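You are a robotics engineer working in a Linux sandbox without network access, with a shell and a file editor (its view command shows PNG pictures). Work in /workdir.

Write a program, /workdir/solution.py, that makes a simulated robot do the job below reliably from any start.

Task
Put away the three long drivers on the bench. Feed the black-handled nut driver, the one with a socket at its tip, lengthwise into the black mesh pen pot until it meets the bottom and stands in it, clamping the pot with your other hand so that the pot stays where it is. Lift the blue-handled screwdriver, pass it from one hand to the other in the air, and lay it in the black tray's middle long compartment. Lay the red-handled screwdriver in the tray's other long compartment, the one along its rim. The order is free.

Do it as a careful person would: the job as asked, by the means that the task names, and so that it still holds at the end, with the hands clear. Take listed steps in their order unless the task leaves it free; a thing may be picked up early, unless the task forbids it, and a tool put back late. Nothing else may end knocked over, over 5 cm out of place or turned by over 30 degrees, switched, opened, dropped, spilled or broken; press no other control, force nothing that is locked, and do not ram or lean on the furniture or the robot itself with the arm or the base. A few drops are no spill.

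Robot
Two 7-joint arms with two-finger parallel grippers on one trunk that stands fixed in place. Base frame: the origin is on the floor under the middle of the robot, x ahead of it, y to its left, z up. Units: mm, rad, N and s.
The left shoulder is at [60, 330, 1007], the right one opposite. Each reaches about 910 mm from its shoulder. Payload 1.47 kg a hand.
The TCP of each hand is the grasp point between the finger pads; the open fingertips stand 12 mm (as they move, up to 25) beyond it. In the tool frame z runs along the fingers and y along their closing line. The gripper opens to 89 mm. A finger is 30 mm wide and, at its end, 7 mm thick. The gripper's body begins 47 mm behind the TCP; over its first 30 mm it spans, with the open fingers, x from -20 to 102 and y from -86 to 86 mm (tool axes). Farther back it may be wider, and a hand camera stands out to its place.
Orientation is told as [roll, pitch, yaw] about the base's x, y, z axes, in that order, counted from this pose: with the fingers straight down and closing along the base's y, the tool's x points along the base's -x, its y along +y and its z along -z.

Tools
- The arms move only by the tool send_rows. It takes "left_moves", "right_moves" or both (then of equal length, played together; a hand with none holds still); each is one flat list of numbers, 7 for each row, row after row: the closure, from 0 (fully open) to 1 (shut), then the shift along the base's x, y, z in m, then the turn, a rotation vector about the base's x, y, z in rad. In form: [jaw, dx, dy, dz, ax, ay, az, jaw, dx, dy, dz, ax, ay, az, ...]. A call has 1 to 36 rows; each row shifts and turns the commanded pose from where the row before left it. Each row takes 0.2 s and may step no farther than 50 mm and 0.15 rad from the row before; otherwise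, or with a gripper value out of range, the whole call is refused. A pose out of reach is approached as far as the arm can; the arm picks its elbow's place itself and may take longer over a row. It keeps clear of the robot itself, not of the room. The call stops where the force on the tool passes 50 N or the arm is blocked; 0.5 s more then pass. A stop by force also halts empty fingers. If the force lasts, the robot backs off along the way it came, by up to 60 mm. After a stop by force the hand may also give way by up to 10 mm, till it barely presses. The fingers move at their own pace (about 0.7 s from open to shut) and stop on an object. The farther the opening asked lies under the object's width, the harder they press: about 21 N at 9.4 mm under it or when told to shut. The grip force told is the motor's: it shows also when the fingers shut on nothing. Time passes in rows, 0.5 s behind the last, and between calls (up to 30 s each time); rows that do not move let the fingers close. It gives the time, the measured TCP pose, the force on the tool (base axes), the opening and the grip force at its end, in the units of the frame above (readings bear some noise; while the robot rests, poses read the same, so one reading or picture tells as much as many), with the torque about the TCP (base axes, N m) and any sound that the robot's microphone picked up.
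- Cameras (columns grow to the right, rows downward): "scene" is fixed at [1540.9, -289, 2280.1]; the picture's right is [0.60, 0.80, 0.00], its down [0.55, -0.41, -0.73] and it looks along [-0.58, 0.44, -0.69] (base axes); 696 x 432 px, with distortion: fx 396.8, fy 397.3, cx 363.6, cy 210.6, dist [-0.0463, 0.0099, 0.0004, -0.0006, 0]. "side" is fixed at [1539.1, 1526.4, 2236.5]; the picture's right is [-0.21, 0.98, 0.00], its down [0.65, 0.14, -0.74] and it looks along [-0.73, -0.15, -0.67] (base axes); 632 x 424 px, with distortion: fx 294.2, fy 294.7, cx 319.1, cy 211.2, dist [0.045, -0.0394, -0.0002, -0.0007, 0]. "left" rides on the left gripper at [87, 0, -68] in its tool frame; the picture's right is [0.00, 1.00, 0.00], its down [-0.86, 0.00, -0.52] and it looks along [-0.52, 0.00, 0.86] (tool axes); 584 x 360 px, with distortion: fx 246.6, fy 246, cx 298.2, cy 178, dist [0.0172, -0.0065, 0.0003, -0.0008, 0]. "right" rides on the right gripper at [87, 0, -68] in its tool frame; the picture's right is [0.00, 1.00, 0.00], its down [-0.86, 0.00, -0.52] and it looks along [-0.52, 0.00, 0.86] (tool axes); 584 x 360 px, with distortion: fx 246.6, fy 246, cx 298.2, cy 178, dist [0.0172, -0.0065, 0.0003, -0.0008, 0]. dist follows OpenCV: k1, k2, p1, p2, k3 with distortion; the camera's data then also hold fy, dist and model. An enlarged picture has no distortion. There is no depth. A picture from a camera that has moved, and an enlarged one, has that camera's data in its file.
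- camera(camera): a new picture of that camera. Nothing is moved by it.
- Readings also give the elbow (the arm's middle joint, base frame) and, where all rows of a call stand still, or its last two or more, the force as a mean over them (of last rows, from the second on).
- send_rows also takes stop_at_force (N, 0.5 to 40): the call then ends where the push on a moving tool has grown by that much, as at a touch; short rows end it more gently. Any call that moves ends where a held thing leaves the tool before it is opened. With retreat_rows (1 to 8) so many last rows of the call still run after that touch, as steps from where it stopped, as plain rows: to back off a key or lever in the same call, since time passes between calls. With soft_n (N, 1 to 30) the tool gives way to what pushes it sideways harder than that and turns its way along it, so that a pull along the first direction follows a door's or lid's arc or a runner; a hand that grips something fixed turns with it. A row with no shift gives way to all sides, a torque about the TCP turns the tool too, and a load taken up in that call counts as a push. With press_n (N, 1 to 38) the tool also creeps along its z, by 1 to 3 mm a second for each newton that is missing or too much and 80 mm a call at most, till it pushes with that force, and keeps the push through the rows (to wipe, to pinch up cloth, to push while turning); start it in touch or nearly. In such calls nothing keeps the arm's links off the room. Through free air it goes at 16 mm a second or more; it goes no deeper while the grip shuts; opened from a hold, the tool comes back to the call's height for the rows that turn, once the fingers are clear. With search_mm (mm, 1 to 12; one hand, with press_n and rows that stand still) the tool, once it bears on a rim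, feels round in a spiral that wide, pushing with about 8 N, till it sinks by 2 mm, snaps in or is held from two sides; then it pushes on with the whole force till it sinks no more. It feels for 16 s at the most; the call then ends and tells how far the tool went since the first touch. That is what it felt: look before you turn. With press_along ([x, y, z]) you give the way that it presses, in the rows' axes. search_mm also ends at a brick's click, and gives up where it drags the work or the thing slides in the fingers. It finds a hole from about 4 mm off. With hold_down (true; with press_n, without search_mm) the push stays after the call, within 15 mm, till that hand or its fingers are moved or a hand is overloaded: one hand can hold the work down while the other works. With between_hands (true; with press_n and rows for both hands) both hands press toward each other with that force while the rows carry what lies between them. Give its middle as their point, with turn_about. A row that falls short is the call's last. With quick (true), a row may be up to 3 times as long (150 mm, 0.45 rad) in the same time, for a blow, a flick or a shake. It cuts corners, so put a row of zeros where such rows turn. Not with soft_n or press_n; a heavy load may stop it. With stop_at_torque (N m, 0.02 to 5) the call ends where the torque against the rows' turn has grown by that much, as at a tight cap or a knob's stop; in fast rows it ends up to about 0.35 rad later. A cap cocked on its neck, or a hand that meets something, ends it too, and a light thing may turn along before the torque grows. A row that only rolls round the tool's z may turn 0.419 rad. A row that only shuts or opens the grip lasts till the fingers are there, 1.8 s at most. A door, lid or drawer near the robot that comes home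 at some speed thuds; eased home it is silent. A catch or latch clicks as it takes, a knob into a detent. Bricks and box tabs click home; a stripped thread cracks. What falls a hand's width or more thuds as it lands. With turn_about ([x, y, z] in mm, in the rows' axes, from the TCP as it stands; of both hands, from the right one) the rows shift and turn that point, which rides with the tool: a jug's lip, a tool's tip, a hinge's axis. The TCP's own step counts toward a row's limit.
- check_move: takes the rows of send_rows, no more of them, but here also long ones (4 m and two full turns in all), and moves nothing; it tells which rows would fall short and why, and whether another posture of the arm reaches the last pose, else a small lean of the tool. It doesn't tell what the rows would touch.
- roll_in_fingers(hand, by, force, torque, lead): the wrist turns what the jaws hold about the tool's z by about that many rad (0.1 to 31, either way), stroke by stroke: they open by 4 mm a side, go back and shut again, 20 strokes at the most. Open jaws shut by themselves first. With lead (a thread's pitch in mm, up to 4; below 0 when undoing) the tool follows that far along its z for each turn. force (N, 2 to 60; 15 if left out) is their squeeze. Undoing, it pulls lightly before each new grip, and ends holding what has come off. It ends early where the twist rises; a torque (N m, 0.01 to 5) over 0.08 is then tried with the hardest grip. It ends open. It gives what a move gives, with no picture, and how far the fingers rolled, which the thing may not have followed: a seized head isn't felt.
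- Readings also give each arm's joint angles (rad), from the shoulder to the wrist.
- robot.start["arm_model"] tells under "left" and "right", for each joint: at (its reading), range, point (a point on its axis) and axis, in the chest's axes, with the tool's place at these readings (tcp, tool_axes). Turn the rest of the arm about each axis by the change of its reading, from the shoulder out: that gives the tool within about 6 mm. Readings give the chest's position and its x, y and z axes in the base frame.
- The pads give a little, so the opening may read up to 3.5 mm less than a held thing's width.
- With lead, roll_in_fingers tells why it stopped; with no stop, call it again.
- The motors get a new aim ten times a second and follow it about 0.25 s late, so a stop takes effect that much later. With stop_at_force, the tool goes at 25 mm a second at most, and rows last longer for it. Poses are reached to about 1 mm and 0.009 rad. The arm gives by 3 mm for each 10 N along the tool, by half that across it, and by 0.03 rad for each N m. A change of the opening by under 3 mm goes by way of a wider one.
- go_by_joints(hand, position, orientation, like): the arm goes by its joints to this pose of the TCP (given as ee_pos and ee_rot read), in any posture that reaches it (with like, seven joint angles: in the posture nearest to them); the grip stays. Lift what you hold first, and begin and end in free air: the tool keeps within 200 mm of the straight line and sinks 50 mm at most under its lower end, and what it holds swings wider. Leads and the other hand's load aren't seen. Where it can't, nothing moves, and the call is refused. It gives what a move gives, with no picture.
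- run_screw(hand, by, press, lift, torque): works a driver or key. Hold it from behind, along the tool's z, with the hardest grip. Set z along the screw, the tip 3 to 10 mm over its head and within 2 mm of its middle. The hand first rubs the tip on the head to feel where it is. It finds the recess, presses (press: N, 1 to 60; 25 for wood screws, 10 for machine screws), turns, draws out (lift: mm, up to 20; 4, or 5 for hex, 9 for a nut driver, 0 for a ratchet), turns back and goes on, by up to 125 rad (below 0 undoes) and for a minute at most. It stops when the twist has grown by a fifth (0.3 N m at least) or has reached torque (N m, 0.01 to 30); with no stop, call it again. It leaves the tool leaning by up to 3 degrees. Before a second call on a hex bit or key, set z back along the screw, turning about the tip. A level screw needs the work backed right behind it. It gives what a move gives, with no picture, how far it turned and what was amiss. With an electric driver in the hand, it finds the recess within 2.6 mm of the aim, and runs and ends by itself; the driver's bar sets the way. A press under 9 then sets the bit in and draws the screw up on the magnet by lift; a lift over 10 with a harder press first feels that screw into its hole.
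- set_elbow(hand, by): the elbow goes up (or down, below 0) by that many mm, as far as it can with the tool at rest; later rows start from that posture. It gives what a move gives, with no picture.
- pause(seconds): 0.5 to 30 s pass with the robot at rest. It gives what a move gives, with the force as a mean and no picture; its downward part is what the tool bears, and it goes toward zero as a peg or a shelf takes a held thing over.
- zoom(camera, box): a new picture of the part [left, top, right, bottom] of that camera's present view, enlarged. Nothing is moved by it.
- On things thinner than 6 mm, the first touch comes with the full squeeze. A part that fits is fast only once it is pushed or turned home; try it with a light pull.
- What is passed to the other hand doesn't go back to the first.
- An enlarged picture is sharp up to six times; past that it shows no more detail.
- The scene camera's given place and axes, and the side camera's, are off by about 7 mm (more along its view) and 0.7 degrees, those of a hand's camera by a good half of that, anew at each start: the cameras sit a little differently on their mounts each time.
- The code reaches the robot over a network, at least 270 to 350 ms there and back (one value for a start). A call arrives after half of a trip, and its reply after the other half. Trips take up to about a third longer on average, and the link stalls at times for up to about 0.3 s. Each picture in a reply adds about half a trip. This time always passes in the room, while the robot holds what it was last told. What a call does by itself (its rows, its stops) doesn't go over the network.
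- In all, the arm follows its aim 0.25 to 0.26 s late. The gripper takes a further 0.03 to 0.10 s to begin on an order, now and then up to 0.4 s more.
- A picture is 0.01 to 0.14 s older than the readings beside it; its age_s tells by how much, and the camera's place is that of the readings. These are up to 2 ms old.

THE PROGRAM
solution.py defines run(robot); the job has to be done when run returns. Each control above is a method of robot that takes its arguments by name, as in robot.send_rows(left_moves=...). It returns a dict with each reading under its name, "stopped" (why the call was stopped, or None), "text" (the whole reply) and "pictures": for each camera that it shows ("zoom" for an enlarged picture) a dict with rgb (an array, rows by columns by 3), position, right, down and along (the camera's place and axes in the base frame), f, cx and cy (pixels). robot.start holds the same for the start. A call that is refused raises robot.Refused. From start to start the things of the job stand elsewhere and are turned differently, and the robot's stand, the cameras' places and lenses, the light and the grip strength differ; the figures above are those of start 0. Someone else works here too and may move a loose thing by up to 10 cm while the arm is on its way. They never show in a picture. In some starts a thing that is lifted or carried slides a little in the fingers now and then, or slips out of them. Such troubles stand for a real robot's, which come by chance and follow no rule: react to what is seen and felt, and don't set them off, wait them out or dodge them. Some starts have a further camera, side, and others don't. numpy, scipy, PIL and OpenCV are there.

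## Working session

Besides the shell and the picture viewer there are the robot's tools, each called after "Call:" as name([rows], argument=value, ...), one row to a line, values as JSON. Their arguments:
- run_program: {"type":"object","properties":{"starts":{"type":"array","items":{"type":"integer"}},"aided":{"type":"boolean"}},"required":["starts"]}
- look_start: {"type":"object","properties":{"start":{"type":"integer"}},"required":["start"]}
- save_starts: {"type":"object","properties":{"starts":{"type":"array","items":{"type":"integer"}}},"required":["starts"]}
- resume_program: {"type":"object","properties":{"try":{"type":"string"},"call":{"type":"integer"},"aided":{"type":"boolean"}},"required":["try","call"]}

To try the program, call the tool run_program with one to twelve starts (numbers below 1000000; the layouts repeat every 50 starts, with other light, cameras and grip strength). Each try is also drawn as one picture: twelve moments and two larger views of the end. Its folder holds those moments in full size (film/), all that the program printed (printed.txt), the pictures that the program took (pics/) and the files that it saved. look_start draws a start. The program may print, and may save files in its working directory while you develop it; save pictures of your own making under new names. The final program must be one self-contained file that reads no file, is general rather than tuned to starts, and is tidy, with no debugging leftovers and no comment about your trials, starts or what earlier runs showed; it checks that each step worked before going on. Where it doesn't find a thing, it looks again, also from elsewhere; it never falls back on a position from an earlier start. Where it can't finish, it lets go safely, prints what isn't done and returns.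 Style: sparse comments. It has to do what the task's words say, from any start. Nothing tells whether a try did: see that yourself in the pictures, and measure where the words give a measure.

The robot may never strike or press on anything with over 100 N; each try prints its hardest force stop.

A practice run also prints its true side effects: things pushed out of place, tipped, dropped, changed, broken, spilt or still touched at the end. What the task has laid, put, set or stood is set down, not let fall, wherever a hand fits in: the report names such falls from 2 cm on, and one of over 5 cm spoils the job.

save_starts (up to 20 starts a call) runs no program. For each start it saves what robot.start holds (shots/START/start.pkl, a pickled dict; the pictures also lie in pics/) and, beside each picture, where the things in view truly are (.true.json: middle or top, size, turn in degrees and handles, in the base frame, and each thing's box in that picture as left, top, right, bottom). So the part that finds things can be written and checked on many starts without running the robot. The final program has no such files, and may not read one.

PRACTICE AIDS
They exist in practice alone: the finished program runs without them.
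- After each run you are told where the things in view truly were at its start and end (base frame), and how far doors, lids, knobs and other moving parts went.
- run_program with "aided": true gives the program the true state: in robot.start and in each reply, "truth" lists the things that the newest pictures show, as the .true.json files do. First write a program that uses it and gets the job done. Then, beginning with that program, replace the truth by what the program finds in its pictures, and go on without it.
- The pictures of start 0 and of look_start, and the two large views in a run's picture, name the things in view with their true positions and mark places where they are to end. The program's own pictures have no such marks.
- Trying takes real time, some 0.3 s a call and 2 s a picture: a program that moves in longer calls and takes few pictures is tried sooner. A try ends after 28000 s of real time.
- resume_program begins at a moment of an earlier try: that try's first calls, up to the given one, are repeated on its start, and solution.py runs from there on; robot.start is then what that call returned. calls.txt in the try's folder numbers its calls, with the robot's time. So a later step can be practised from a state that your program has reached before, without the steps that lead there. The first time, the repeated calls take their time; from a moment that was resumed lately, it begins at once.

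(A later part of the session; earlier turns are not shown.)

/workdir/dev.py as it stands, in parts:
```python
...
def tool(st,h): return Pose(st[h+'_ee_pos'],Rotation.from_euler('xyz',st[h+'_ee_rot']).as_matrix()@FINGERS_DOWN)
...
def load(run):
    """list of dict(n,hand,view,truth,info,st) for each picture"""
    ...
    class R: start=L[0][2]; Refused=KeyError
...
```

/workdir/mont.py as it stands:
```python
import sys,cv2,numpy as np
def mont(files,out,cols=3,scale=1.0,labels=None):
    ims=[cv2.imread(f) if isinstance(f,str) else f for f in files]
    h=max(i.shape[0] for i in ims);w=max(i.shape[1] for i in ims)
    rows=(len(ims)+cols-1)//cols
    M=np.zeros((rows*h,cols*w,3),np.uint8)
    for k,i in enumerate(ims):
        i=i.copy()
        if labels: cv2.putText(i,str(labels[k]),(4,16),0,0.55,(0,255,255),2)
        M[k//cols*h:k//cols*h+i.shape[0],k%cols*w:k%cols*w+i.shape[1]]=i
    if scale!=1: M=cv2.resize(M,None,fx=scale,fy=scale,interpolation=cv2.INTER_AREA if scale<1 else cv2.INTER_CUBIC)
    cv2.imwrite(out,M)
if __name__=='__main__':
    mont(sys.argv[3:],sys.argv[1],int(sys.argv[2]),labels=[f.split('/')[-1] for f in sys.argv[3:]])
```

View /workdir/v/end.png

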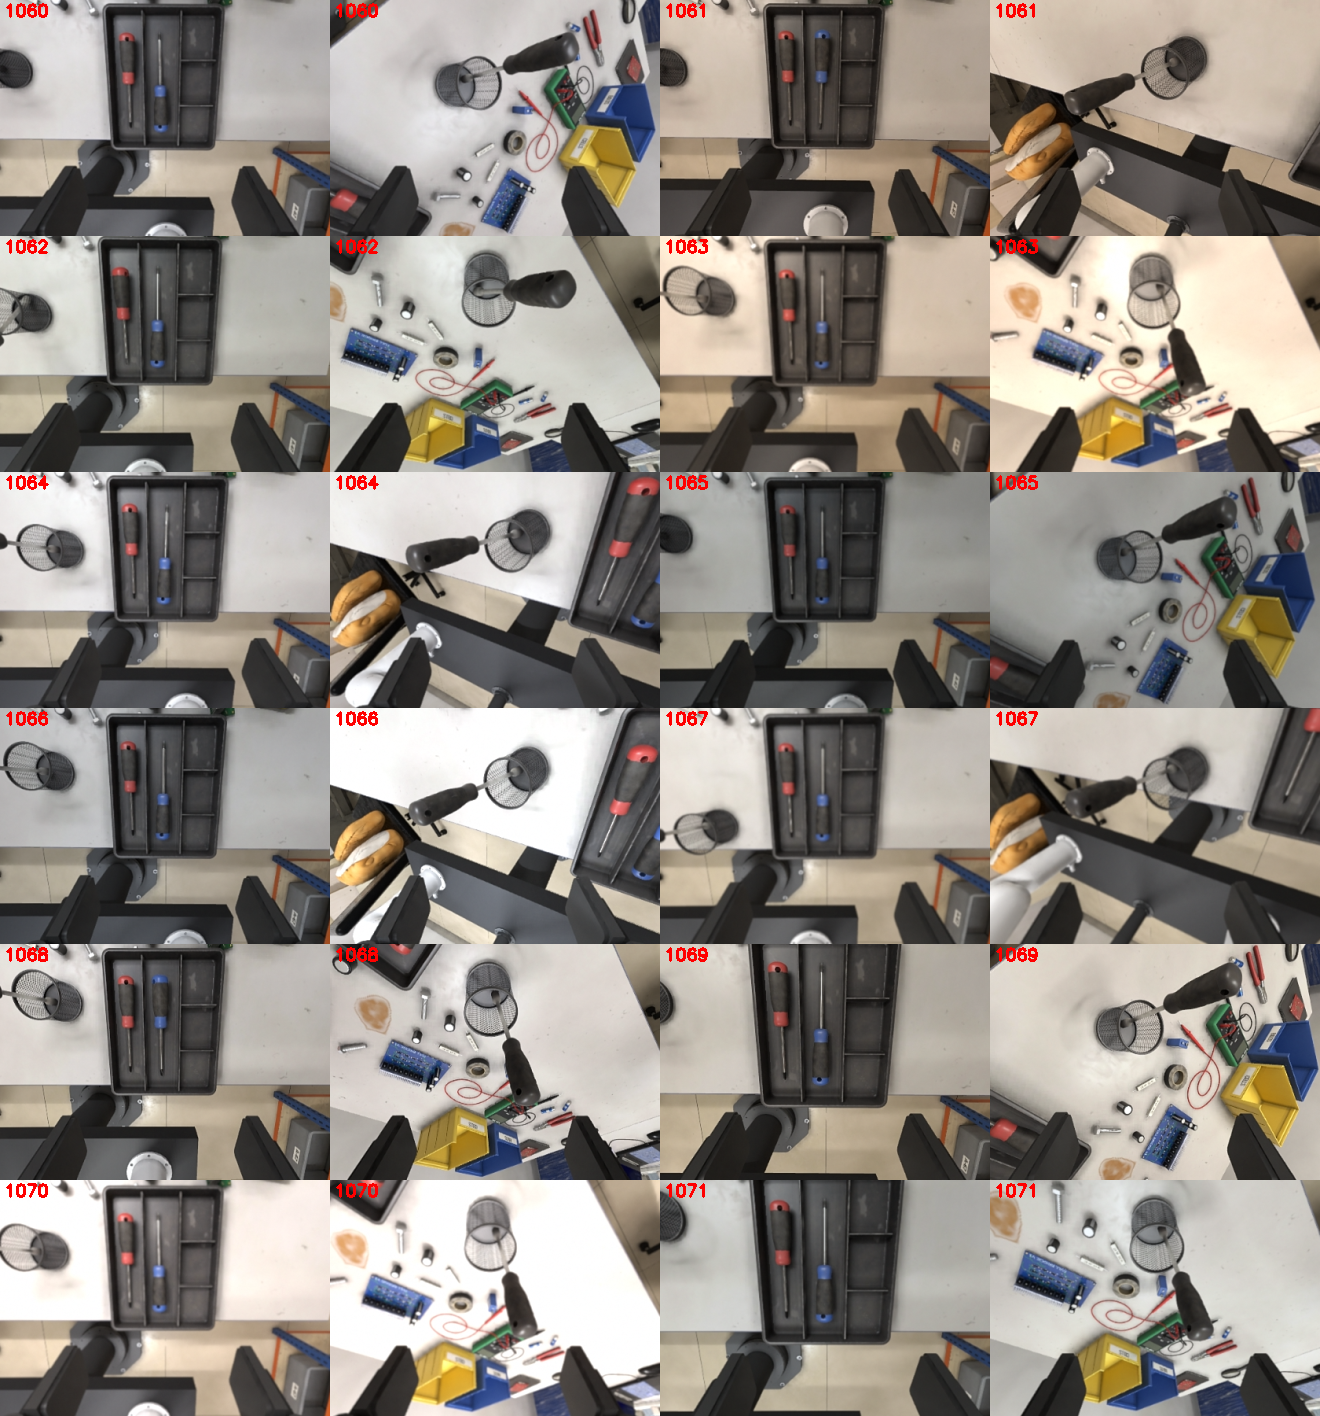

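View /workdir/runs/033_start1062/film.png

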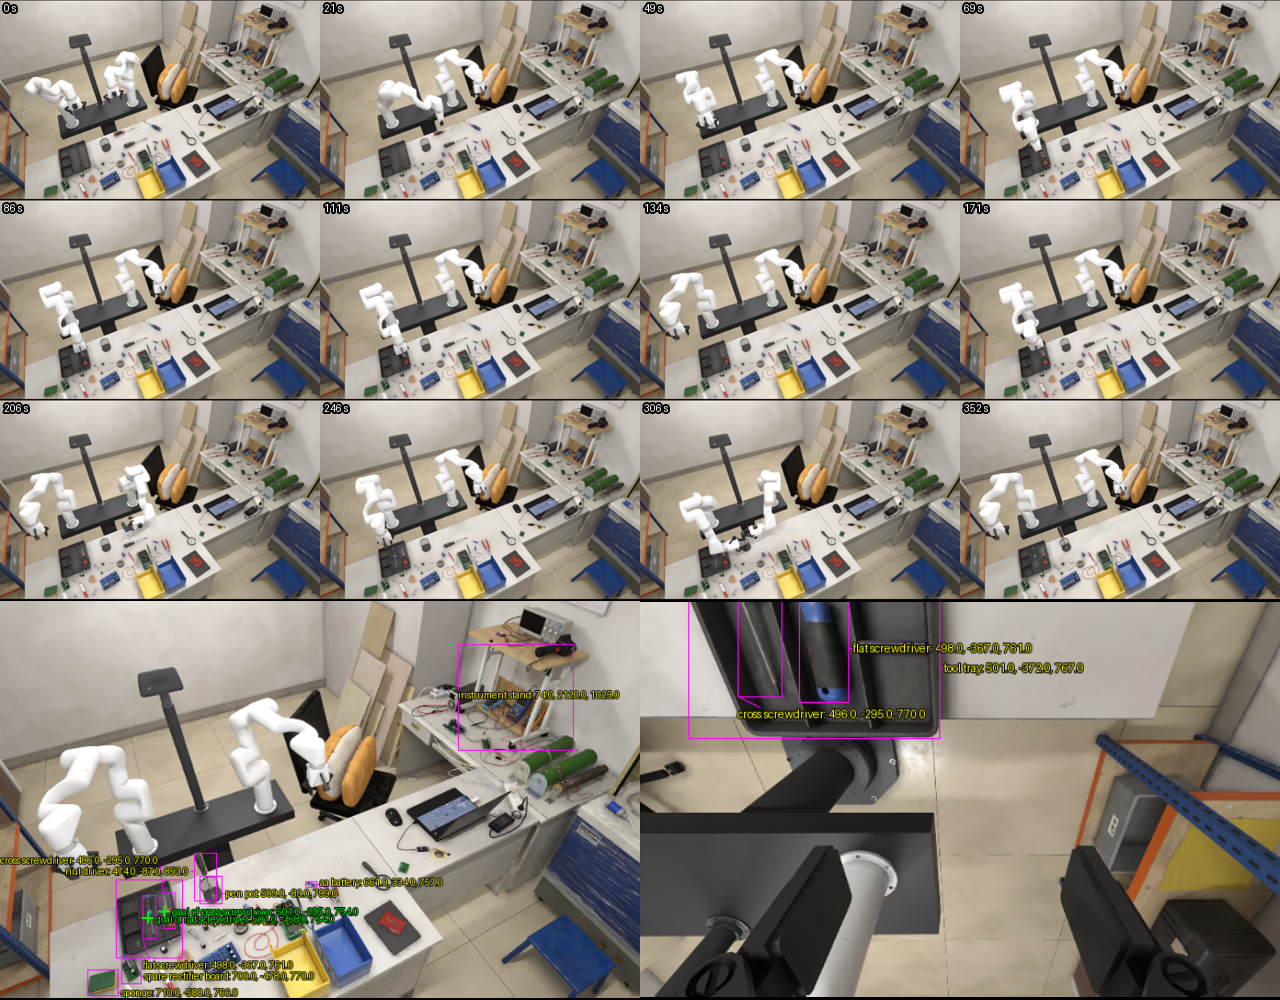

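Call:
run_program(starts=[1072,1073,1074,1075,1076,1077,1078,1079,1080,1081,1082,1083], aided=false)

```text
start 1072: the program ran to its end; ended at 274 s after 126 calls; force stops 0; side effects: none; picture: runs/034_start1072/film.png
truly, at the start (base frame, mm): pen pot middle [454.0, -116.0, 799.0], turned -105.0 degrees; nut driver middle [580.0, 220.0, 765.0], turned 90.0 degrees; instrument stand middle [74.0, 2170.0, 1025.0], turned 0.0 degrees; flat screwdriver middle [511.0, 202.0, 765.0], turned 99.0 degrees; tool tray top [500.0, -316.0, 754.0], turned 0.0 degrees; cross screwdriver middle [405.0, 182.0, 765.0], turned -110.0 degrees; tool tray top [500.0, -243.0, 754.0], turned 0.0 degrees; block battery middle [660.0, 75.0, 774.0], turned 30.0 degrees; tool tray middle [500.0, -320.0, 767.0], turned 0.0 degrees; red test prod middle [692.0, 129.0, 756.0], turned 9.0 degrees; black test prod middle [692.0, 300.0, 756.0], turned -5.0 degrees; 10 ohm cement resistor middle [670.0, -40.0, 755.0], turned 65.0 degrees; aa battery middle [661.0, 384.0, 757.0], turned 40.0 degrees; green multimeter dial middle [775.0, 228.0, 787.0], turned to -90.0 degrees (shut -90.0, open 90.0); insulating tape middle [725.0, 25.0, 759.0], turned 0.0 degrees
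truly, at the end (base frame, mm): pen pot middle [455.0, -115.0, 799.0], turned -105.0 degrees; nut driver middle [468.0, -78.0, 867.0], turned -126.0 degrees; instrument stand middle [74.0, 2170.0, 1025.0], turned 0.0 degrees; flat screwdriver middle [501.0, -313.0, 767.0], turned 4.0 degrees; tool tray top [500.0, -316.0, 754.0], turned 0.0 degrees; cross screwdriver middle [498.0, -243.0, 769.0], turned -180.0 degrees; tool tray top [500.0, -243.0, 754.0], turned 0.0 degrees; tool tray middle [500.0, -320.0, 767.0], turned 0.0 degrees; aa battery middle [661.0, 384.0, 757.0], turned 40.0 degrees; spare rectifier board middle [700.0, -428.0, 770.0], turned 12.0 degrees; sponge middle [710.0, -530.0, 766.0]
truly, parts that move: green multimeter dial turns from -90 (shut) to 90 (open) degrees: -90 at the start, -90 to -90 on the way, -90 at the end
Setback: the blue screwdriver has slipped out of the left hand.

start 1073: the program ran to its end; ended at 315 s after 147 calls; force stops 0; side effects: none; picture: runs/034_start1073/film.png
truly, at the start (base frame, mm): pen pot middle [471.0, -78.0, 799.0], turned 132.0 degrees; nut driver middle [630.0, 220.0, 765.0], turned 90.0 degrees; instrument stand middle [124.0, 2170.0, 1025.0], turned 0.0 degrees; flat screwdriver middle [539.0, 324.0, 765.0], turned -69.0 degrees; tool tray top [550.0, -316.0, 754.0], turned 0.0 degrees; cross screwdriver middle [488.0, 44.0, 765.0], turned -176.0 degrees; tool tray top [550.0, -243.0, 754.0], turned 0.0 degrees
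truly, at the end (base frame, mm): pen pot middle [470.0, -78.0, 799.0], turned 132.0 degrees; nut driver middle [479.0, -40.0, 868.0], turned -101.0 degrees; instrument stand middle [124.0, 2170.0, 1025.0], turned 0.0 degrees; flat screwdriver middle [550.0, -316.0, 761.0], turned 0.0 degrees; tool tray top [550.0, -316.0, 754.0], turned 0.0 degrees; cross screwdriver middle [548.0, -240.0, 769.0], turned -179.0 degrees; tool tray top [550.0, -243.0, 754.0], turned 0.0 degrees; tool tray middle [550.0, -320.0, 767.0], turned 0.0 degrees
truly, parts that move: green multimeter dial turns from -90 (shut) to 90 (open) degrees: -90 at the start, -90 to -90 on the way, -90 at the end
Setback: the red screwdriver has slipped out of the right hand.
Setback: the red screwdriver has slipped out of the right hand.

start 1074: the program ran to its end; ended at 325 s after 149 calls; force stops 0; side effects: none; picture: runs/034_start1074/film.png
truly, at the start (base frame, mm): pen pot middle [491.0, -140.0, 799.0], turned -62.0 degrees; nut driver middle [597.0, 155.0, 765.0], turned 91.0 degrees; instrument stand middle [74.0, 2120.0, 1025.0], turned 0.0 degrees; flat screwdriver middle [436.0, 344.0, 765.0], turned -145.0 degrees; tool tray top [500.0, -366.0, 754.0], turned 0.0 degrees; cross screwdriver middle [385.0, -57.0, 765.0], turned -94.0 degrees; tool tray top [500.0, -293.0, 754.0], turned 0.0 degrees; tool tray middle [500.0, -370.0, 767.0], turned 0.0 degrees; block battery middle [660.0, 25.0, 774.0], turned 30.0 degrees
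truly, at the end (base frame, mm): pen pot middle [490.0, -140.0, 799.0], turned -62.0 degrees; nut driver middle [491.0, -107.0, 853.0], turned -89.0 degrees; instrument stand middle [74.0, 2120.0, 1025.0], turned 0.0 degrees; flat screwdriver middle [500.0, -364.0, 761.0], turned 1.0 degrees; tool tray top [500.0, -367.0, 754.0], turned 0.0 degrees; cross screwdriver middle [498.0, -296.0, 769.0], turned -180.0 degrees; tool tray top [500.0, -294.0, 754.0], turned 0.0 degrees; tool tray middle [500.0, -370.0, 767.0], turned 0.0 degrees; spare rectifier board middle [700.0, -478.0, 770.0], turned 12.0 degrees; sponge middle [710.0, -580.0, 766.0]; aa battery middle [661.0, 334.0, 757.0], turned 40.0 degrees; worn eraser middle [699.0, -400.0, 755.0], turned 40.0 degrees
truly, parts that move: green multimeter dial turns from -90 (shut) to 90 (open) degrees: -90 at the start, -90 to -90 on the way, -90 at the end
Setback: the nut driver has slipped out of the left hand.
Setback: the nut driver has slipped out of the left hand.

start 1075: the program ran to its end; ended at 237 s after 109 calls; force stops 0; side effects: none; picture: runs/034_start1075/film.png
truly, at the start (base frame, mm): pen pot middle [500.0, -27.0, 799.0], turned -98.0 degrees; nut driver middle [571.0, 269.0, 765.0], turned -78.0 degrees; instrument stand middle [74.0, 2170.0, 1025.0], turned 0.0 degrees; flat screwdriver middle [473.0, 284.0, 765.0], turned 95.0 degrees; tool tray top [500.0, -316.0, 754.0], turned 0.0 degrees; cross screwdriver middle [396.0, 75.0, 765.0], turned 97.0 degrees; tool tray top [500.0, -243.0, 754.0], turned 0.0 degrees; tool tray middle [500.0, -320.0, 767.0], turned 0.0 degrees; bolt middle [650.0, -240.0, 759.0], turned 96.0 degrees
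truly, at the end (base frame, mm): pen pot middle [500.0, -27.0, 799.0], turned -98.0 degrees; nut driver middle [509.0, 12.0, 867.0], turned -115.0 degrees; instrument stand middle [74.0, 2170.0, 1025.0], turned 0.0 degrees; flat screwdriver middle [500.0, -321.0, 762.0], turned -2.0 degrees; tool tray top [500.0, -316.0, 754.0], turned 0.0 degrees; cross screwdriver middle [499.0, -242.0, 769.0], turned -180.0 degrees; tool tray top [500.0, -243.0, 754.0], turned 0.0 degrees; tool tray middle [500.0, -320.0, 767.0], turned 0.0 degrees; spare rectifier board middle [700.0, -428.0, 770.0], turned 12.0 degrees; sponge middle [710.0, -530.0, 766.0]
truly, parts that move: green multimeter dial turns from -90 (shut) to 90 (open) degrees: -90 at the start, -90 to -90 on the way, -90 at the end; top bench drawer slides from 0 (shut) to 360 (open) mm: 0 at the start, 0 to 0 on the way, 0 at the end

start 1076: the program ran to its end; ended at 245 s after 110 calls; force stops 0; side effects: none; picture: runs/034_start1076/film.png
truly, at the start (base frame, mm): pen pot middle [602.0, -123.0, 799.0], turned -130.0 degrees; nut driver middle [606.0, 66.0, 765.0], turned -77.0 degrees; instrument stand middle [124.0, 2120.0, 1025.0], turned 0.0 degrees; flat screwdriver middle [545.0, 384.0, 765.0], turned -72.0 degrees; tool tray top [550.0, -366.0, 754.0], turned 0.0 degrees; cross screwdriver middle [462.0, 9.0, 765.0], turned -77.0 degrees; tool tray top [550.0, -293.0, 754.0], turned 0.0 degrees
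truly, at the end (base frame, mm): pen pot middle [600.0, -122.0, 799.0], turned -129.0 degrees; nut driver middle [594.0, -83.0, 868.0], turned -83.0 degrees; instrument stand middle [124.0, 2120.0, 1025.0], turned 0.0 degrees; flat screwdriver middle [549.0, -366.0, 761.0], turned 0.0 degrees; tool tray top [550.0, -367.0, 754.0], turned 0.0 degrees; cross screwdriver middle [550.0, -293.0, 769.0], turned -180.0 degrees; tool tray top [550.0, -294.0, 754.0], turned 0.0 degrees; tool tray middle [550.0, -370.0, 767.0], turned 0.0 degrees
truly, parts that move: green multimeter dial turns from -90 (shut) to 90 (open) degrees: -90 at the start, -90 to -90 on the way, -90 at the end

start 1077: the program ran to its end; ended at 235 s after 110 calls; force stops 0; side effects: none; picture: runs/034_start1077/film.png
truly, at the start (base frame, mm): pen pot middle [605.0, -156.0, 799.0], turned 31.0 degrees; nut driver middle [630.0, 170.0, 765.0], turned 90.0 degrees; instrument stand middle [124.0, 2120.0, 1025.0], turned 0.0 degrees; flat screwdriver middle [545.0, 341.0, 765.0], turned 106.0 degrees; tool tray top [550.0, -366.0, 754.0], turned 0.0 degrees; cross screwdriver middle [551.0, 19.0, 765.0], turned 0.0 degrees; tool tray top [550.0, -293.0, 754.0], turned 0.0 degrees; tool tray middle [550.0, -370.0, 767.0], turned 0.0 degrees
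truly, at the end (base frame, mm): pen pot middle [605.0, -156.0, 799.0], turned 31.0 degrees; nut driver middle [606.0, -116.0, 867.0], turned -114.0 degrees; instrument stand middle [124.0, 2120.0, 1025.0], turned 0.0 degrees; flat screwdriver middle [550.0, -365.0, 761.0], turned 0.0 degrees; tool tray top [550.0, -366.0, 754.0], turned 0.0 degrees; cross screwdriver middle [551.0, -293.0, 769.0], turned -179.0 degrees; tool tray top [550.0, -293.0, 754.0], turned 0.0 degrees; tool tray middle [550.0, -370.0, 767.0], turned 0.0 degrees
truly, parts that move: green multimeter dial turns from -90 (shut) to 90 (open) degrees: -90 at the start, -90 to -90 on the way, -90 at the end

start 1078: the program ran to its end; ended at 373 s after 170 calls; force stops 0; side effects: none; picture: runs/034_start1078/film.png
truly, at the start (base frame, mm): pen pot middle [522.0, -66.0, 799.0], turned -177.0 degrees; nut driver middle [630.0, 220.0, 765.0], turned 90.0 degrees; instrument stand middle [124.0, 2170.0, 1025.0], turned 0.0 degrees; flat screwdriver middle [553.0, 265.0, 765.0], turned 93.0 degrees; tool tray top [550.0, -316.0, 754.0], turned 0.0 degrees; cross screwdriver middle [576.0, 54.0, 765.0], turned 174.0 degrees; tool tray top [550.0, -243.0, 754.0], turned 0.0 degrees; tool tray middle [550.0, -320.0, 767.0], turned 0.0 degrees
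truly, at the end (base frame, mm): pen pot middle [522.0, -66.0, 799.0], turned -177.0 degrees; nut driver middle [522.0, -25.0, 867.0], turned -92.0 degrees; instrument stand middle [124.0, 2170.0, 1025.0], turned 0.0 degrees; flat screwdriver middle [559.0, -316.0, 761.0], turned 0.0 degrees; tool tray top [550.0, -317.0, 754.0], turned 0.0 degrees; cross screwdriver middle [549.0, -245.0, 769.0], turned -180.0 degrees; tool tray top [550.0, -244.0, 754.0], turned 0.0 degrees; tool tray middle [550.0, -320.0, 767.0], turned 0.0 degrees
truly, parts that move: green multimeter dial turns from -90 (shut) to 90 (open) degrees: -90 at the start, -90 to -90 on the way, -90 at the end; top bench drawer slides from 0 (shut) to 360 (open) mm: 0 at the start, 0 to 0 on the way, 0 at the end
Setback: the blue screwdriver has slipped out of the right hand.
Setback: the blue screwdriver has slipped out of the right hand.
Setback: the blue screwdriver has slipped out of the right hand.

start 1079: the program ran to its end; ended at 401 s after 185 calls; force stops 0; side effects: flat screwdriver was let fall 4 cm into its place; picture: runs/034_start1079/film.png
truly, at the start (base frame, mm): pen pot middle [419.0, -123.0, 799.0], turned -99.0 degrees; nut driver middle [522.0, 194.0, 765.0], turned -79.0 degrees; instrument stand middle [24.0, 2170.0, 1025.0], turned 0.0 degrees; flat screwdriver middle [450.0, 220.0, 765.0], turned 90.0 degrees; tool tray top [450.0, -316.0, 754.0], turned 0.0 degrees; cross screwdriver middle [364.0, 237.0, 765.0], turned 67.0 degrees; tool tray top [450.0, -243.0, 754.0], turned 0.0 degrees; block battery middle [610.0, 75.0, 774.0], turned 30.0 degrees; red test prod middle [642.0, 129.0, 756.0], turned 9.0 degrees; 10 ohm cement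 resistor middle [620.0, -40.0, 755.0], turned 65.0 degrees; tool tray middle [450.0, -320.0, 767.0], turned 0.0 degrees; insulating tape middle [675.0, 25.0, 759.0], turned 0.0 degrees; tall capacitor middle [608.0, -110.0, 765.0], turned -90.0 degrees
truly, at the end (base frame, mm): pen pot middle [421.0, -122.0, 799.0], turned -100.0 degrees; nut driver middle [438.0, -86.0, 867.0], turned -131.0 degrees; instrument stand middle [24.0, 2170.0, 1025.0], turned 0.0 degrees; flat screwdriver middle [451.0, -319.0, 765.0], turned -177.0 degrees; tool tray top [449.0, -314.0, 754.0], turned 1.0 degrees; cross screwdriver middle [448.0, -238.0, 769.0], turned -179.0 degrees; tool tray top [448.0, -241.0, 754.0], turned 1.0 degrees; tool tray middle [449.0, -317.0, 767.0], turned 1.0 degrees; aa battery middle [611.0, 384.0, 757.0], turned 40.0 degrees; sponge middle [660.0, -530.0, 766.0]; spare rectifier board middle [650.0, -428.0, 770.0], turned 12.0 degrees; worn eraser middle [649.0, -350.0, 755.0], turned 40.0 degrees; pliers middle [710.0, 447.0, 758.0], turned -8.0 degrees; aa battery middle [671.0, 356.0, 757.0], turned -20.0 degrees; wide capacitor middle [630.0, -290.0, 763.0], turned -10.0 degrees
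truly, parts that move: green multimeter dial turns from -90 (shut) to 90 (open) degrees: -90 at the start, -90 to -90 on the way, -90 at the end
Setback: the red screwdriver has slipped out of the right hand.
Setback: the red screwdriver has slipped out of the right hand.
Setback: the blue screwdriver has slipped out of the right hand.
Setback: the blue screwdriver has slipped out of the right hand.
Setback: the blue screwdriver has slipped out of the right hand.

start 1080: the program ran to its end; ended at 261 s after 113 calls; force stops 0; side effects: none; picture: runs/034_start1080/film.png
truly, at the start (base frame, mm): pen pot middle [476.0, 8.0, 799.0], turned -176.0 degrees; nut driver middle [536.0, 316.0, 765.0], turned -95.0 degrees; instrument stand middle [24.0, 2170.0, 1025.0], turned 0.0 degrees; flat screwdriver middle [450.0, 220.0, 765.0], turned 90.0 degrees; tool tray top [450.0, -316.0, 754.0], turned 0.0 degrees; cross screwdriver middle [373.0, 190.0, 765.0], turned -75.0 degrees; tool tray top [450.0, -243.0, 754.0], turned 0.0 degrees; tool tray middle [450.0, -320.0, 767.0], turned 0.0 degrees; block battery middle [610.0, 75.0, 774.0], turned 30.0 degrees; tall capacitor middle [608.0, -110.0, 765.0], turned -90.0 degrees
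truly, at the end (base frame, mm): pen pot middle [476.0, 8.0, 799.0], turned -176.0 degrees; nut driver middle [475.0, 48.0, 867.0], turned -90.0 degrees; instrument stand middle [24.0, 2170.0, 1025.0], turned 0.0 degrees; flat screwdriver middle [453.0, -313.0, 762.0], turned 180.0 degrees; tool tray top [450.0, -314.0, 754.0], turned 0.0 degrees; cross screwdriver middle [449.0, -240.0, 769.0], turned -179.0 degrees; tool tray top [450.0, -241.0, 754.0], turned 0.0 degrees; tool tray middle [450.0, -318.0, 767.0], turned 0.0 degrees; aa battery middle [611.0, 384.0, 757.0], turned 40.0 degrees; sponge middle [660.0, -530.0, 766.0]; spare rectifier board middle [650.0, -428.0, 770.0], turned 12.0 degrees; worn eraser middle [649.0, -350.0, 755.0], turned 40.0 degrees; pliers middle [710.0, 447.0, 758.0], turned -8.0 degrees; wide capacitor middle [630.0, -290.0, 763.0], turned -10.0 degrees; aa battery middle [671.0, 356.0, 757.0], turned -20.0 degrees
truly, parts that move: green multimeter dial turns from -90 (shut) to 90 (open) degrees: -90 at the start, -90 to -90 on the way, -90 at the end

start 1081: the program ran to its end; ended at 253 s after 111 calls; force stops 0; side effects: none; picture: runs/034_start1081/film.png
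truly, at the start (base frame, mm): pen pot middle [511.0, -122.0, 799.0], turned 22.0 degrees; nut driver middle [530.0, 220.0, 765.0], turned 90.0 degrees; instrument stand middle [24.0, 2170.0, 1025.0], turned 0.0 degrees; flat screwdriver middle [351.0, 281.0, 765.0], turned -105.0 degrees; tool tray top [450.0, -316.0, 754.0], turned 0.0 degrees; cross screwdriver middle [380.0, -44.0, 765.0], turned 61.0 degrees; tool tray top [450.0, -243.0, 754.0], turned 0.0 degrees; tool tray middle [450.0, -320.0, 767.0], turned 0.0 degrees
truly, at the end (base frame, mm): pen pot middle [511.0, -122.0, 799.0], turned 22.0 degrees; nut driver middle [512.0, -83.0, 868.0], turned -91.0 degrees; instrument stand middle [24.0, 2170.0, 1025.0], turned 0.0 degrees; flat screwdriver middle [449.0, -317.0, 761.0], turned 179.0 degrees; tool tray top [450.0, -316.0, 754.0], turned 0.0 degrees; cross screwdriver middle [449.0, -243.0, 769.0], turned -180.0 degrees; tool tray top [450.0, -243.0, 754.0], turned 0.0 degrees; tool tray middle [450.0, -320.0, 767.0], turned 0.0 degrees; aa battery middle [611.0, 384.0, 757.0], turned 40.0 degrees; sponge middle [660.0, -530.0, 766.0]; spare rectifier board middle [650.0, -428.0, 770.0], turned 12.0 degrees; worn eraser middle [649.0, -350.0, 755.0], turned 40.0 degrees; pliers middle [710.0, 447.0, 758.0], turned -8.0 degrees; aa battery middle [671.0, 356.0, 757.0], turned -20.0 degrees; wide capacitor middle [630.0, -290.0, 763.0], turned -10.0 degrees
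truly, parts that move: green multimeter dial turns from -90 (shut) to 90 (open) degrees: -90 at the start, -90 to -90 on the way, -90 at the end

start 1082: the program ran to its end; ended at 262 s after 113 calls; force stops 0; side effects: none; picture: runs/034_start1082/film.png
truly, at the start (base frame, mm): pen pot middle [504.0, -104.0, 799.0], turned 155.0 degrees; nut driver middle [630.0, 220.0, 765.0], turned 90.0 degrees; instrument stand middle [124.0, 2170.0, 1025.0], turned 0.0 degrees; flat screwdriver middle [550.0, 220.0, 765.0], turned 90.0 degrees; tool tray top [550.0, -316.0, 754.0], turned 0.0 degrees; cross screwdriver middle [477.0, 228.0, 765.0], turned 86.0 degrees; tool tray top [550.0, -243.0, 754.0], turned 0.0 degrees; tool tray middle [550.0, -320.0, 767.0], turned 0.0 degrees
truly, at the end (base frame, mm): pen pot middle [503.0, -104.0, 799.0], turned 156.0 degrees; nut driver middle [503.0, -65.0, 868.0], turned -94.0 degrees; instrument stand middle [124.0, 2170.0, 1025.0], turned 0.0 degrees; flat screwdriver middle [550.0, -313.0, 761.0], turned 1.0 degrees; tool tray top [550.0, -316.0, 754.0], turned 0.0 degrees; cross screwdriver middle [550.0, -242.0, 769.0], turned -180.0 degrees; tool tray top [550.0, -243.0, 754.0], turned 0.0 degrees; tool tray middle [550.0, -320.0, 767.0], turned 0.0 degrees
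truly, parts that move: green multimeter dial turns from -90 (shut) to 90 (open) degrees: -90 at the start, -90 to -90 on the way, -90 at the end

start 1083: the program ran to its end; ended at 285 s after 142 calls; force stops 0; side effects: none; picture: runs/034_start1083/film.png
truly, at the start (base frame, mm): pen pot middle [435.0, -38.0, 799.0], turned -126.0 degrees; nut driver middle [501.0, 174.0, 765.0], turned 71.0 degrees; instrument stand middle [24.0, 2120.0, 1025.0], turned 0.0 degrees; flat screwdriver middle [432.0, 338.0, 765.0], turned 169.0 degrees; tool tray top [450.0, -366.0, 754.0], turned 0.0 degrees; cross screwdriver middle [380.0, 179.0, 765.0], turned -76.0 degrees; tool tray top [450.0, -293.0, 754.0], turned 0.0 degrees; block battery middle [610.0, 25.0, 774.0], turned 30.0 degrees
truly, at the end (base frame, mm): pen pot middle [435.0, -38.0, 799.0], turned -126.0 degrees; nut driver middle [441.0, 0.0, 868.0], turned -104.0 degrees; instrument stand middle [24.0, 2120.0, 1025.0], turned 0.0 degrees; flat screwdriver middle [451.0, -363.0, 766.0], turned 177.0 degrees; tool tray top [450.0, -366.0, 754.0], turned 0.0 degrees; cross screwdriver middle [450.0, -289.0, 769.0], turned 179.0 degrees; tool tray top [450.0, -293.0, 754.0], turned 0.0 degrees; tool tray middle [450.0, -370.0, 767.0], turned 0.0 degrees; spare rectifier board middle [650.0, -478.0, 770.0], turned 12.0 degrees; sponge middle [660.0, -580.0, 766.0]; aa battery middle [611.0, 334.0, 757.0], turned 40.0 degrees; worn eraser middle [649.0, -400.0, 755.0], turned 40.0 degrees; wide capacitor middle [630.0, -340.0, 763.0], turned -10.0 degrees; bolt middle [600.0, -290.0, 759.0], turned 96.0 degrees; pliers middle [710.0, 397.0, 758.0], turned -8.0 degrees
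truly, parts that move: green multimeter dial turns from -90 (shut) to 90 (open) degrees: -90 at the start, -90 to -90 on the way, -90 at the end
Setback: the red screwdriver has slipped out of the right hand.
Setback: the blue screwdriver has slipped out of the right hand.
```

```bash
cd /workdir && awk '$1>=70 && $1<=146 {printf "%s:%s%s ", $1, $2, substr($4,1,1)}' runs/034_start1079/calls.txt; echo; python - <<'E'
import glob,cv2,numpy as np,json
calls=[l.split() for l in open('runs/034_start1079/calls.txt')]
cams=[int(c[0]) for c in calls if c[-1]=='camera']
ps=[p for p in sorted(glob.glob('runs/034_start1079/pics/*.png')) if not p.split('/')[-1].startswith('000')]
ims=[]
for n,p in zip(cams,ps):
    if not 84<=n<=142 or 'right' not in p: continue
    im=cv2.resize(cv2.imread(p)[:,110:490],(266,252),interpolation=cv2.INTER_AREA); j=json.load(open(p[:-3]+'json'))
    cv2.putText(im,f'{n} '+str(np.round(j['position']).astype(int)),(4,16),0,0.5,(0,0,255),2); ims.append(im)
while len(ims)%5: ims.append(ims[0]*0)
cv2.imwrite('v/a.png',np.vstack([np.hstack(ims[i:i+5]) for i in range(0,len(ims),5)]))
E
```

```text
70:156.8g 71:157.1c 72:157.6c 73:160.3s 74:160.6c 75:161.1c 76:164.6s 77:166.6s 78:168.6s 79:171.6s 80:174.1g 81:174.4c 82:176.9g 83:185.0s 84:192.8s 85:200.8s 86:209.4s 87:211.5g 88:213.7s 89:218.1g 90:218.4c 91:221.2g 92:223.2s 93:223.5c 94:226.1s 95:226.4c 96:230.3s 97:232.1s 98:233.5s 99:235.3s 100:237.3s 101:238.3s 102:240.5s 103:242.4g 104:242.7c 105:245.6g 106:247.7s 107:248.0c 108:250.6s 109:250.9c 110:254.7s 111:256.5s 112:257.9s 113:259.7s 114:261.8s 115:264.0s 116:266.2s 117:268.2g 118:268.5c 119:271.1g 120:273.3s 121:273.6c 122:276.2s 123:276.6c 124:280.7s 125:282.7s 126:284.1s 127:285.9s 128:287.9s 129:290.4s 130:290.6c 131:292.2g 132:292.5c 133:295.2s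 134:295.5c 135:297.1s 136:302.0s 137:303.8s 138:307.0s 139:309.2s 140:310.8s 141:312.6g 142:312.9c 143:315.3g 144:317.8g 145:320.4s 146:320.7c 
```

View /workdir/v/a.png

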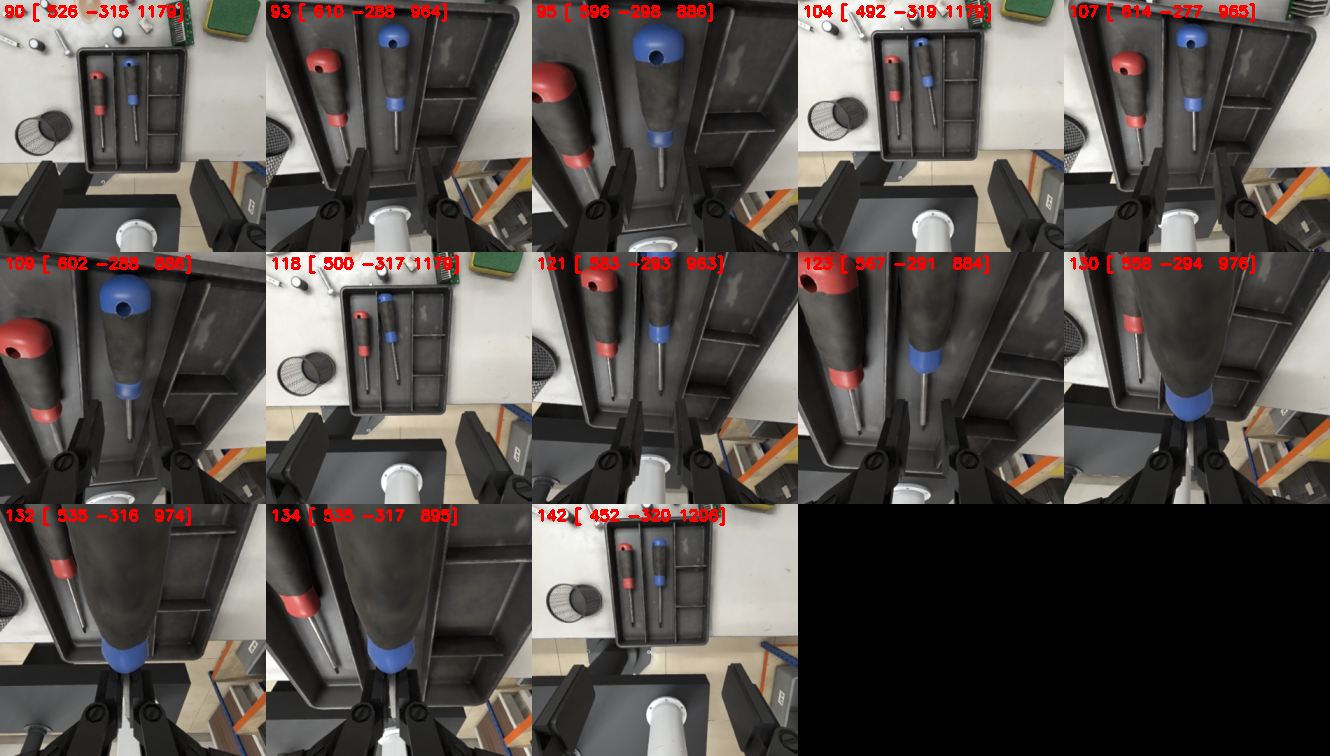

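```bash
cd /workdir && cp solution.py final_b.py && md5sum final_b.py && cat > solution.py <<'E'
def run(robot):
    s = robot.start
    print(s.get('time'), s.get('stopped'), s.get('right_ee_pos'), s.get('right_width'))
E
```

```text
827ddea977156c691584d21856222328  final_b.py
```

Call:
resume_program(try="034_start1079", call=89)

```text
start 1079: the program ran to its end; ended at 218 s after 0 calls; force stops 0; side effects: none; picture: runs/035_start1079/film.png
truly, at the start (base frame, mm): pen pot middle [419.0, -123.0, 799.0], turned -99.0 degrees; nut driver middle [522.0, 194.0, 765.0], turned -79.0 degrees; instrument stand middle [24.0, 2170.0, 1025.0], turned 0.0 degrees; flat screwdriver middle [450.0, 220.0, 765.0], turned 90.0 degrees; tool tray top [450.0, -316.0, 754.0], turned 0.0 degrees; cross screwdriver middle [364.0, 237.0, 765.0], turned 67.0 degrees; tool tray top [450.0, -243.0, 754.0], turned 0.0 degrees; block battery middle [610.0, 75.0, 774.0], turned 30.0 degrees; red test prod middle [642.0, 129.0, 756.0], turned 9.0 degrees; 10 ohm cement resistor middle [620.0, -40.0, 755.0], turned 65.0 degrees; tool tray middle [450.0, -320.0, 767.0], turned 0.0 degrees; insulating tape middle [675.0, 25.0, 759.0], turned 0.0 degrees; tall capacitor middle [608.0, -110.0, 765.0], turned -90.0 degrees
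truly, at the end (base frame, mm): pen pot middle [419.0, -123.0, 799.0], turned -99.0 degrees; nut driver middle [522.0, 194.0, 765.0], turned -79.0 degrees; instrument stand middle [24.0, 2170.0, 1025.0], turned 0.0 degrees; flat screwdriver middle [522.0, -313.0, 778.0], turned -170.0 degrees; tool tray top [450.0, -317.0, 754.0], turned 0.0 degrees; cross screwdriver middle [449.0, -241.0, 769.0], turned 180.0 degrees; tool tray top [450.0, -244.0, 754.0], turned 0.0 degrees; tool tray middle [450.0, -320.0, 767.0], turned 0.0 degrees; bolt middle [600.0, -240.0, 759.0], turned 96.0 degrees; wide capacitor middle [630.0, -290.0, 763.0], turned -10.0 degrees; worn eraser middle [649.0, -350.0, 755.0], turned 40.0 degrees; spare rectifier board middle [650.0, -428.0, 770.0], turned 12.0 degrees; bolt middle [615.0, -165.0, 759.0], turned 25.0 degrees; aa battery middle [611.0, 384.0, 757.0], turned 40.0 degrees; tall capacitor middle [608.0, -110.0, 765.0], turned -90.0 degrees; slim capacitor middle [685.0, -140.0, 762.0], turned -50.0 degrees
truly, parts that move: green multimeter dial turns from -90 (shut) to 90 (open) degrees: -90 at the start, -90 to -90 on the way, -90 at the end
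217.7 None [463.2, -314.6, 1088.6] 88.8
```

Call:
resume_program(try="034_start1079", call=103)

```text
start 1079: the program ran to its end; ended at 244 s after 0 calls; force stops 0; side effects: flat driver was dropped, not set down; flat screwdriver was let fall 16 cm into its place; picture: runs/036_start1079/film.png
truly, at the start (base frame, mm): pen pot middle [419.0, -123.0, 799.0], turned -99.0 degrees; nut driver middle [522.0, 194.0, 765.0], turned -79.0 degrees; instrument stand middle [24.0, 2170.0, 1025.0], turned 0.0 degrees; flat screwdriver middle [450.0, 220.0, 765.0], turned 90.0 degrees; tool tray top [450.0, -316.0, 754.0], turned 0.0 degrees; cross screwdriver middle [364.0, 237.0, 765.0], turned 67.0 degrees; tool tray top [450.0, -243.0, 754.0], turned 0.0 degrees; block battery middle [610.0, 75.0, 774.0], turned 30.0 degrees; red test prod middle [642.0, 129.0, 756.0], turned 9.0 degrees; 10 ohm cement resistor middle [620.0, -40.0, 755.0], turned 65.0 degrees; tool tray middle [450.0, -320.0, 767.0], turned 0.0 degrees; insulating tape middle [675.0, 25.0, 759.0], turned 0.0 degrees; tall capacitor middle [608.0, -110.0, 765.0], turned -90.0 degrees
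truly, at the end (base frame, mm): pen pot middle [419.0, -123.0, 799.0], turned -99.0 degrees; nut driver middle [522.0, 194.0, 765.0], turned -79.0 degrees; instrument stand middle [24.0, 2170.0, 1025.0], turned 0.0 degrees; flat screwdriver middle [537.0, -304.0, 780.0], turned -163.0 degrees; tool tray top [451.0, -316.0, 754.0], turned 0.0 degrees; cross screwdriver middle [450.0, -241.0, 769.0], turned 180.0 degrees; tool tray top [450.0, -243.0, 754.0], turned 0.0 degrees; tool tray middle [451.0, -320.0, 767.0], turned 0.0 degrees; bolt middle [601.0, -240.0, 759.0], turned 96.0 degrees; wide capacitor middle [630.0, -290.0, 763.0], turned -10.0 degrees; aa battery middle [611.0, 384.0, 757.0], turned 40.0 degrees; worn eraser middle [649.0, -350.0, 755.0], turned 40.0 degrees; spare rectifier board middle [650.0, -428.0, 770.0], turned 12.0 degrees; bolt middle [615.0, -165.0, 759.0], turned 25.0 degrees; tall capacitor middle [608.0, -110.0, 765.0], turned -90.0 degrees; pliers middle [710.0, 447.0, 758.0], turned -8.0 degrees
243.5 None [429.4, -319.4, 1088.4] 88.6
```

```bash
cd /workdir && cp final_b.py solution.py && md5sum solution.py
```

```text
827ddea977156c691584d21856222328  solution.py
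```

```bash
cd /workdir && cat > t_repick.py <<'E'
from dev import *
import os
n_bench=0; slips=[]
for run in sorted(sum([glob.glob(f'runs/{r}_*') for r in sys.argv[1:]],[])):
    if not os.path.exists(run+'/log.pkl'): continue
    name=os.path.basename(run); L=pickle.load(open(run+'/log.pkl','rb'))
    for n,(nm,k,r,info) in enumerate(L):
        if nm=='send_rows' and info['where'][-1:]==['pick'] and info['loads'] and not L[n-1][3]['loads']:
            (h,(d,x)),=info['loads'].items(); prev=L[n-1][2]
            t=tool(prev,h); tr=info['places'].get('tray')
            intray=tr is not None and (np.abs(t.p[:2]-tr[:2])<[150,120]).all()
            ws=[]; m=n
            while m<len(L) and L[m][3]['where'][-1:]==['pick'] and L[m][0]!='camera' and L[m][3]['loads']:
                ws.append((round(L[m][2][h+'_ee_pos'][2]-t.p[2]),L[m][2][h+'_width'])); m+=1
            after=L[m+1][3]['loads'].get(h) if m+1<len(L) and L[m][0]=='camera' else None
            slipped=ws[-1][1]<2
            if intray: print(name[:3],name[9:],d[:4],'dep',round(x[2],1),'tilt',round(np.degrees(np.arccos(-t.R[2,2]))),'w',prev[h+'_width'],ws,'SLIP' if slipped else after and round(after[1][2],1))
            else:
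                n_bench+=1
                if slipped: slips.append((ws[-1][0],round(x[2])))
print(n_bench,sorted(slips))
E
python t_repick.py 018 019 020 021 022 023 024 025 026 | cut -c1-150
```

```text
018 13 red  dep 27.8 tilt 8 w 5.4 [(130, 5.4)] 20.4
019 25 blue dep 24.9 tilt 7 w 26.4 [(50, 26.4), (49, 26.4), (130, 26.4)] 22.0
019 25 blue dep 24.9 tilt 8 w 27.6 [(50, 27.6), (52, 27.6), (130, 27.6)] 22.6
022 101 blue dep 24.9 tilt 14 w 34.4 [(51, 34.4), (130, 34.4)] 13.1
022 104 blue dep 24.8 tilt 3 w 6.0 [(50, 6.0), (51, 6.0), (129, 6.0)] 24.8
022 104 blue dep 25.0 tilt 3 w 6.2 [(50, 6.2), (50, 6.2), (131, 6.2)] 25.0
022 107 blue dep 23.7 tilt 3 w 27.4 [(51, 27.4), (50, 27.4), (130, 27.4)] 19.0
022 110 red  dep 28.4 tilt 8 w 5.7 [(48, 5.7), (131, 5.7)] 19.3
022 110 red  dep 11.8 tilt 9 w 5.8 [(50, 5.8), (130, 5.8)] 1.0
022 110 blue dep 24.9 tilt 3 w 6.1 [(50, 6.1), (50, 6.1), (131, 6.1)] 24.9
022 110 blue dep 27.0 tilt 7 w 27.8 [(50, 27.8), (51, 27.8), (130, 27.8)] 27.2
022 113 red  dep 27.1 tilt 8 w 26.6 [(50, 26.6), (51, 26.6), (130, 26.6)] 17.5
022 116 red  dep 28.5 tilt 8 w 28.0 [(50, 28.0), (130, 28.0)] 20.7
022 116 red  dep 28.3 tilt 8 w 28.1 [(50, 28.1), (131, 28.1)] 21.1
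022 122 red  dep 12.2 tilt 9 w 5.8 [(50, 5.8), (130, 0.0)] SLIP
022 122 red  dep 8.6 tilt 14 w 6.0 [(50, 6.0), (130, 6.0)] 1.0
022 122 red  dep 27.8 tilt 7 w 28.0 [(50, 27.5), (130, 27.5)] 17.8
022 122 red  dep 24.4 tilt 3 w 27.5 [(50, 27.5), (130, 27.5)] 14.5
022 122 red  dep 27.2 tilt 8 w 28.6 [(50, 28.6), (130, 28.6)] 17.0
022 125 red  dep 26.3 tilt 8 w 27.0 [(51, 27.0), (50, 26.4), (131, 26.1)] 17.4
022 125 red  dep 27.6 tilt 7 w 28.3 [(50, 28.3), (130, 28.3)] 18.1
022 128 red  dep 27.3 tilt 3 w 6.0 [(50, 6.0), (130, 6.0)] 17.1
022 128 red  dep 27.4 tilt 3 w 6.0 [(50, 6.0), (131, 6.0)] 18.4
023 128 red  dep 27.3 tilt 8 w 6.2 [(50, 6.2), (130, 6.2)] 13.9
025 212 red  dep 11.4 tilt 9 w 6.0 [(50, 6.0), (131, 6.0)] 11.4
334 [(48, 15), (49, 13), (50, 13), (50, 13), (50, 14), (50, 14), (50, 14), (50, 14), (50, 15), (50, 15), (50, 15), (50, 15), (50, 16), (50, 16), (50, 
```

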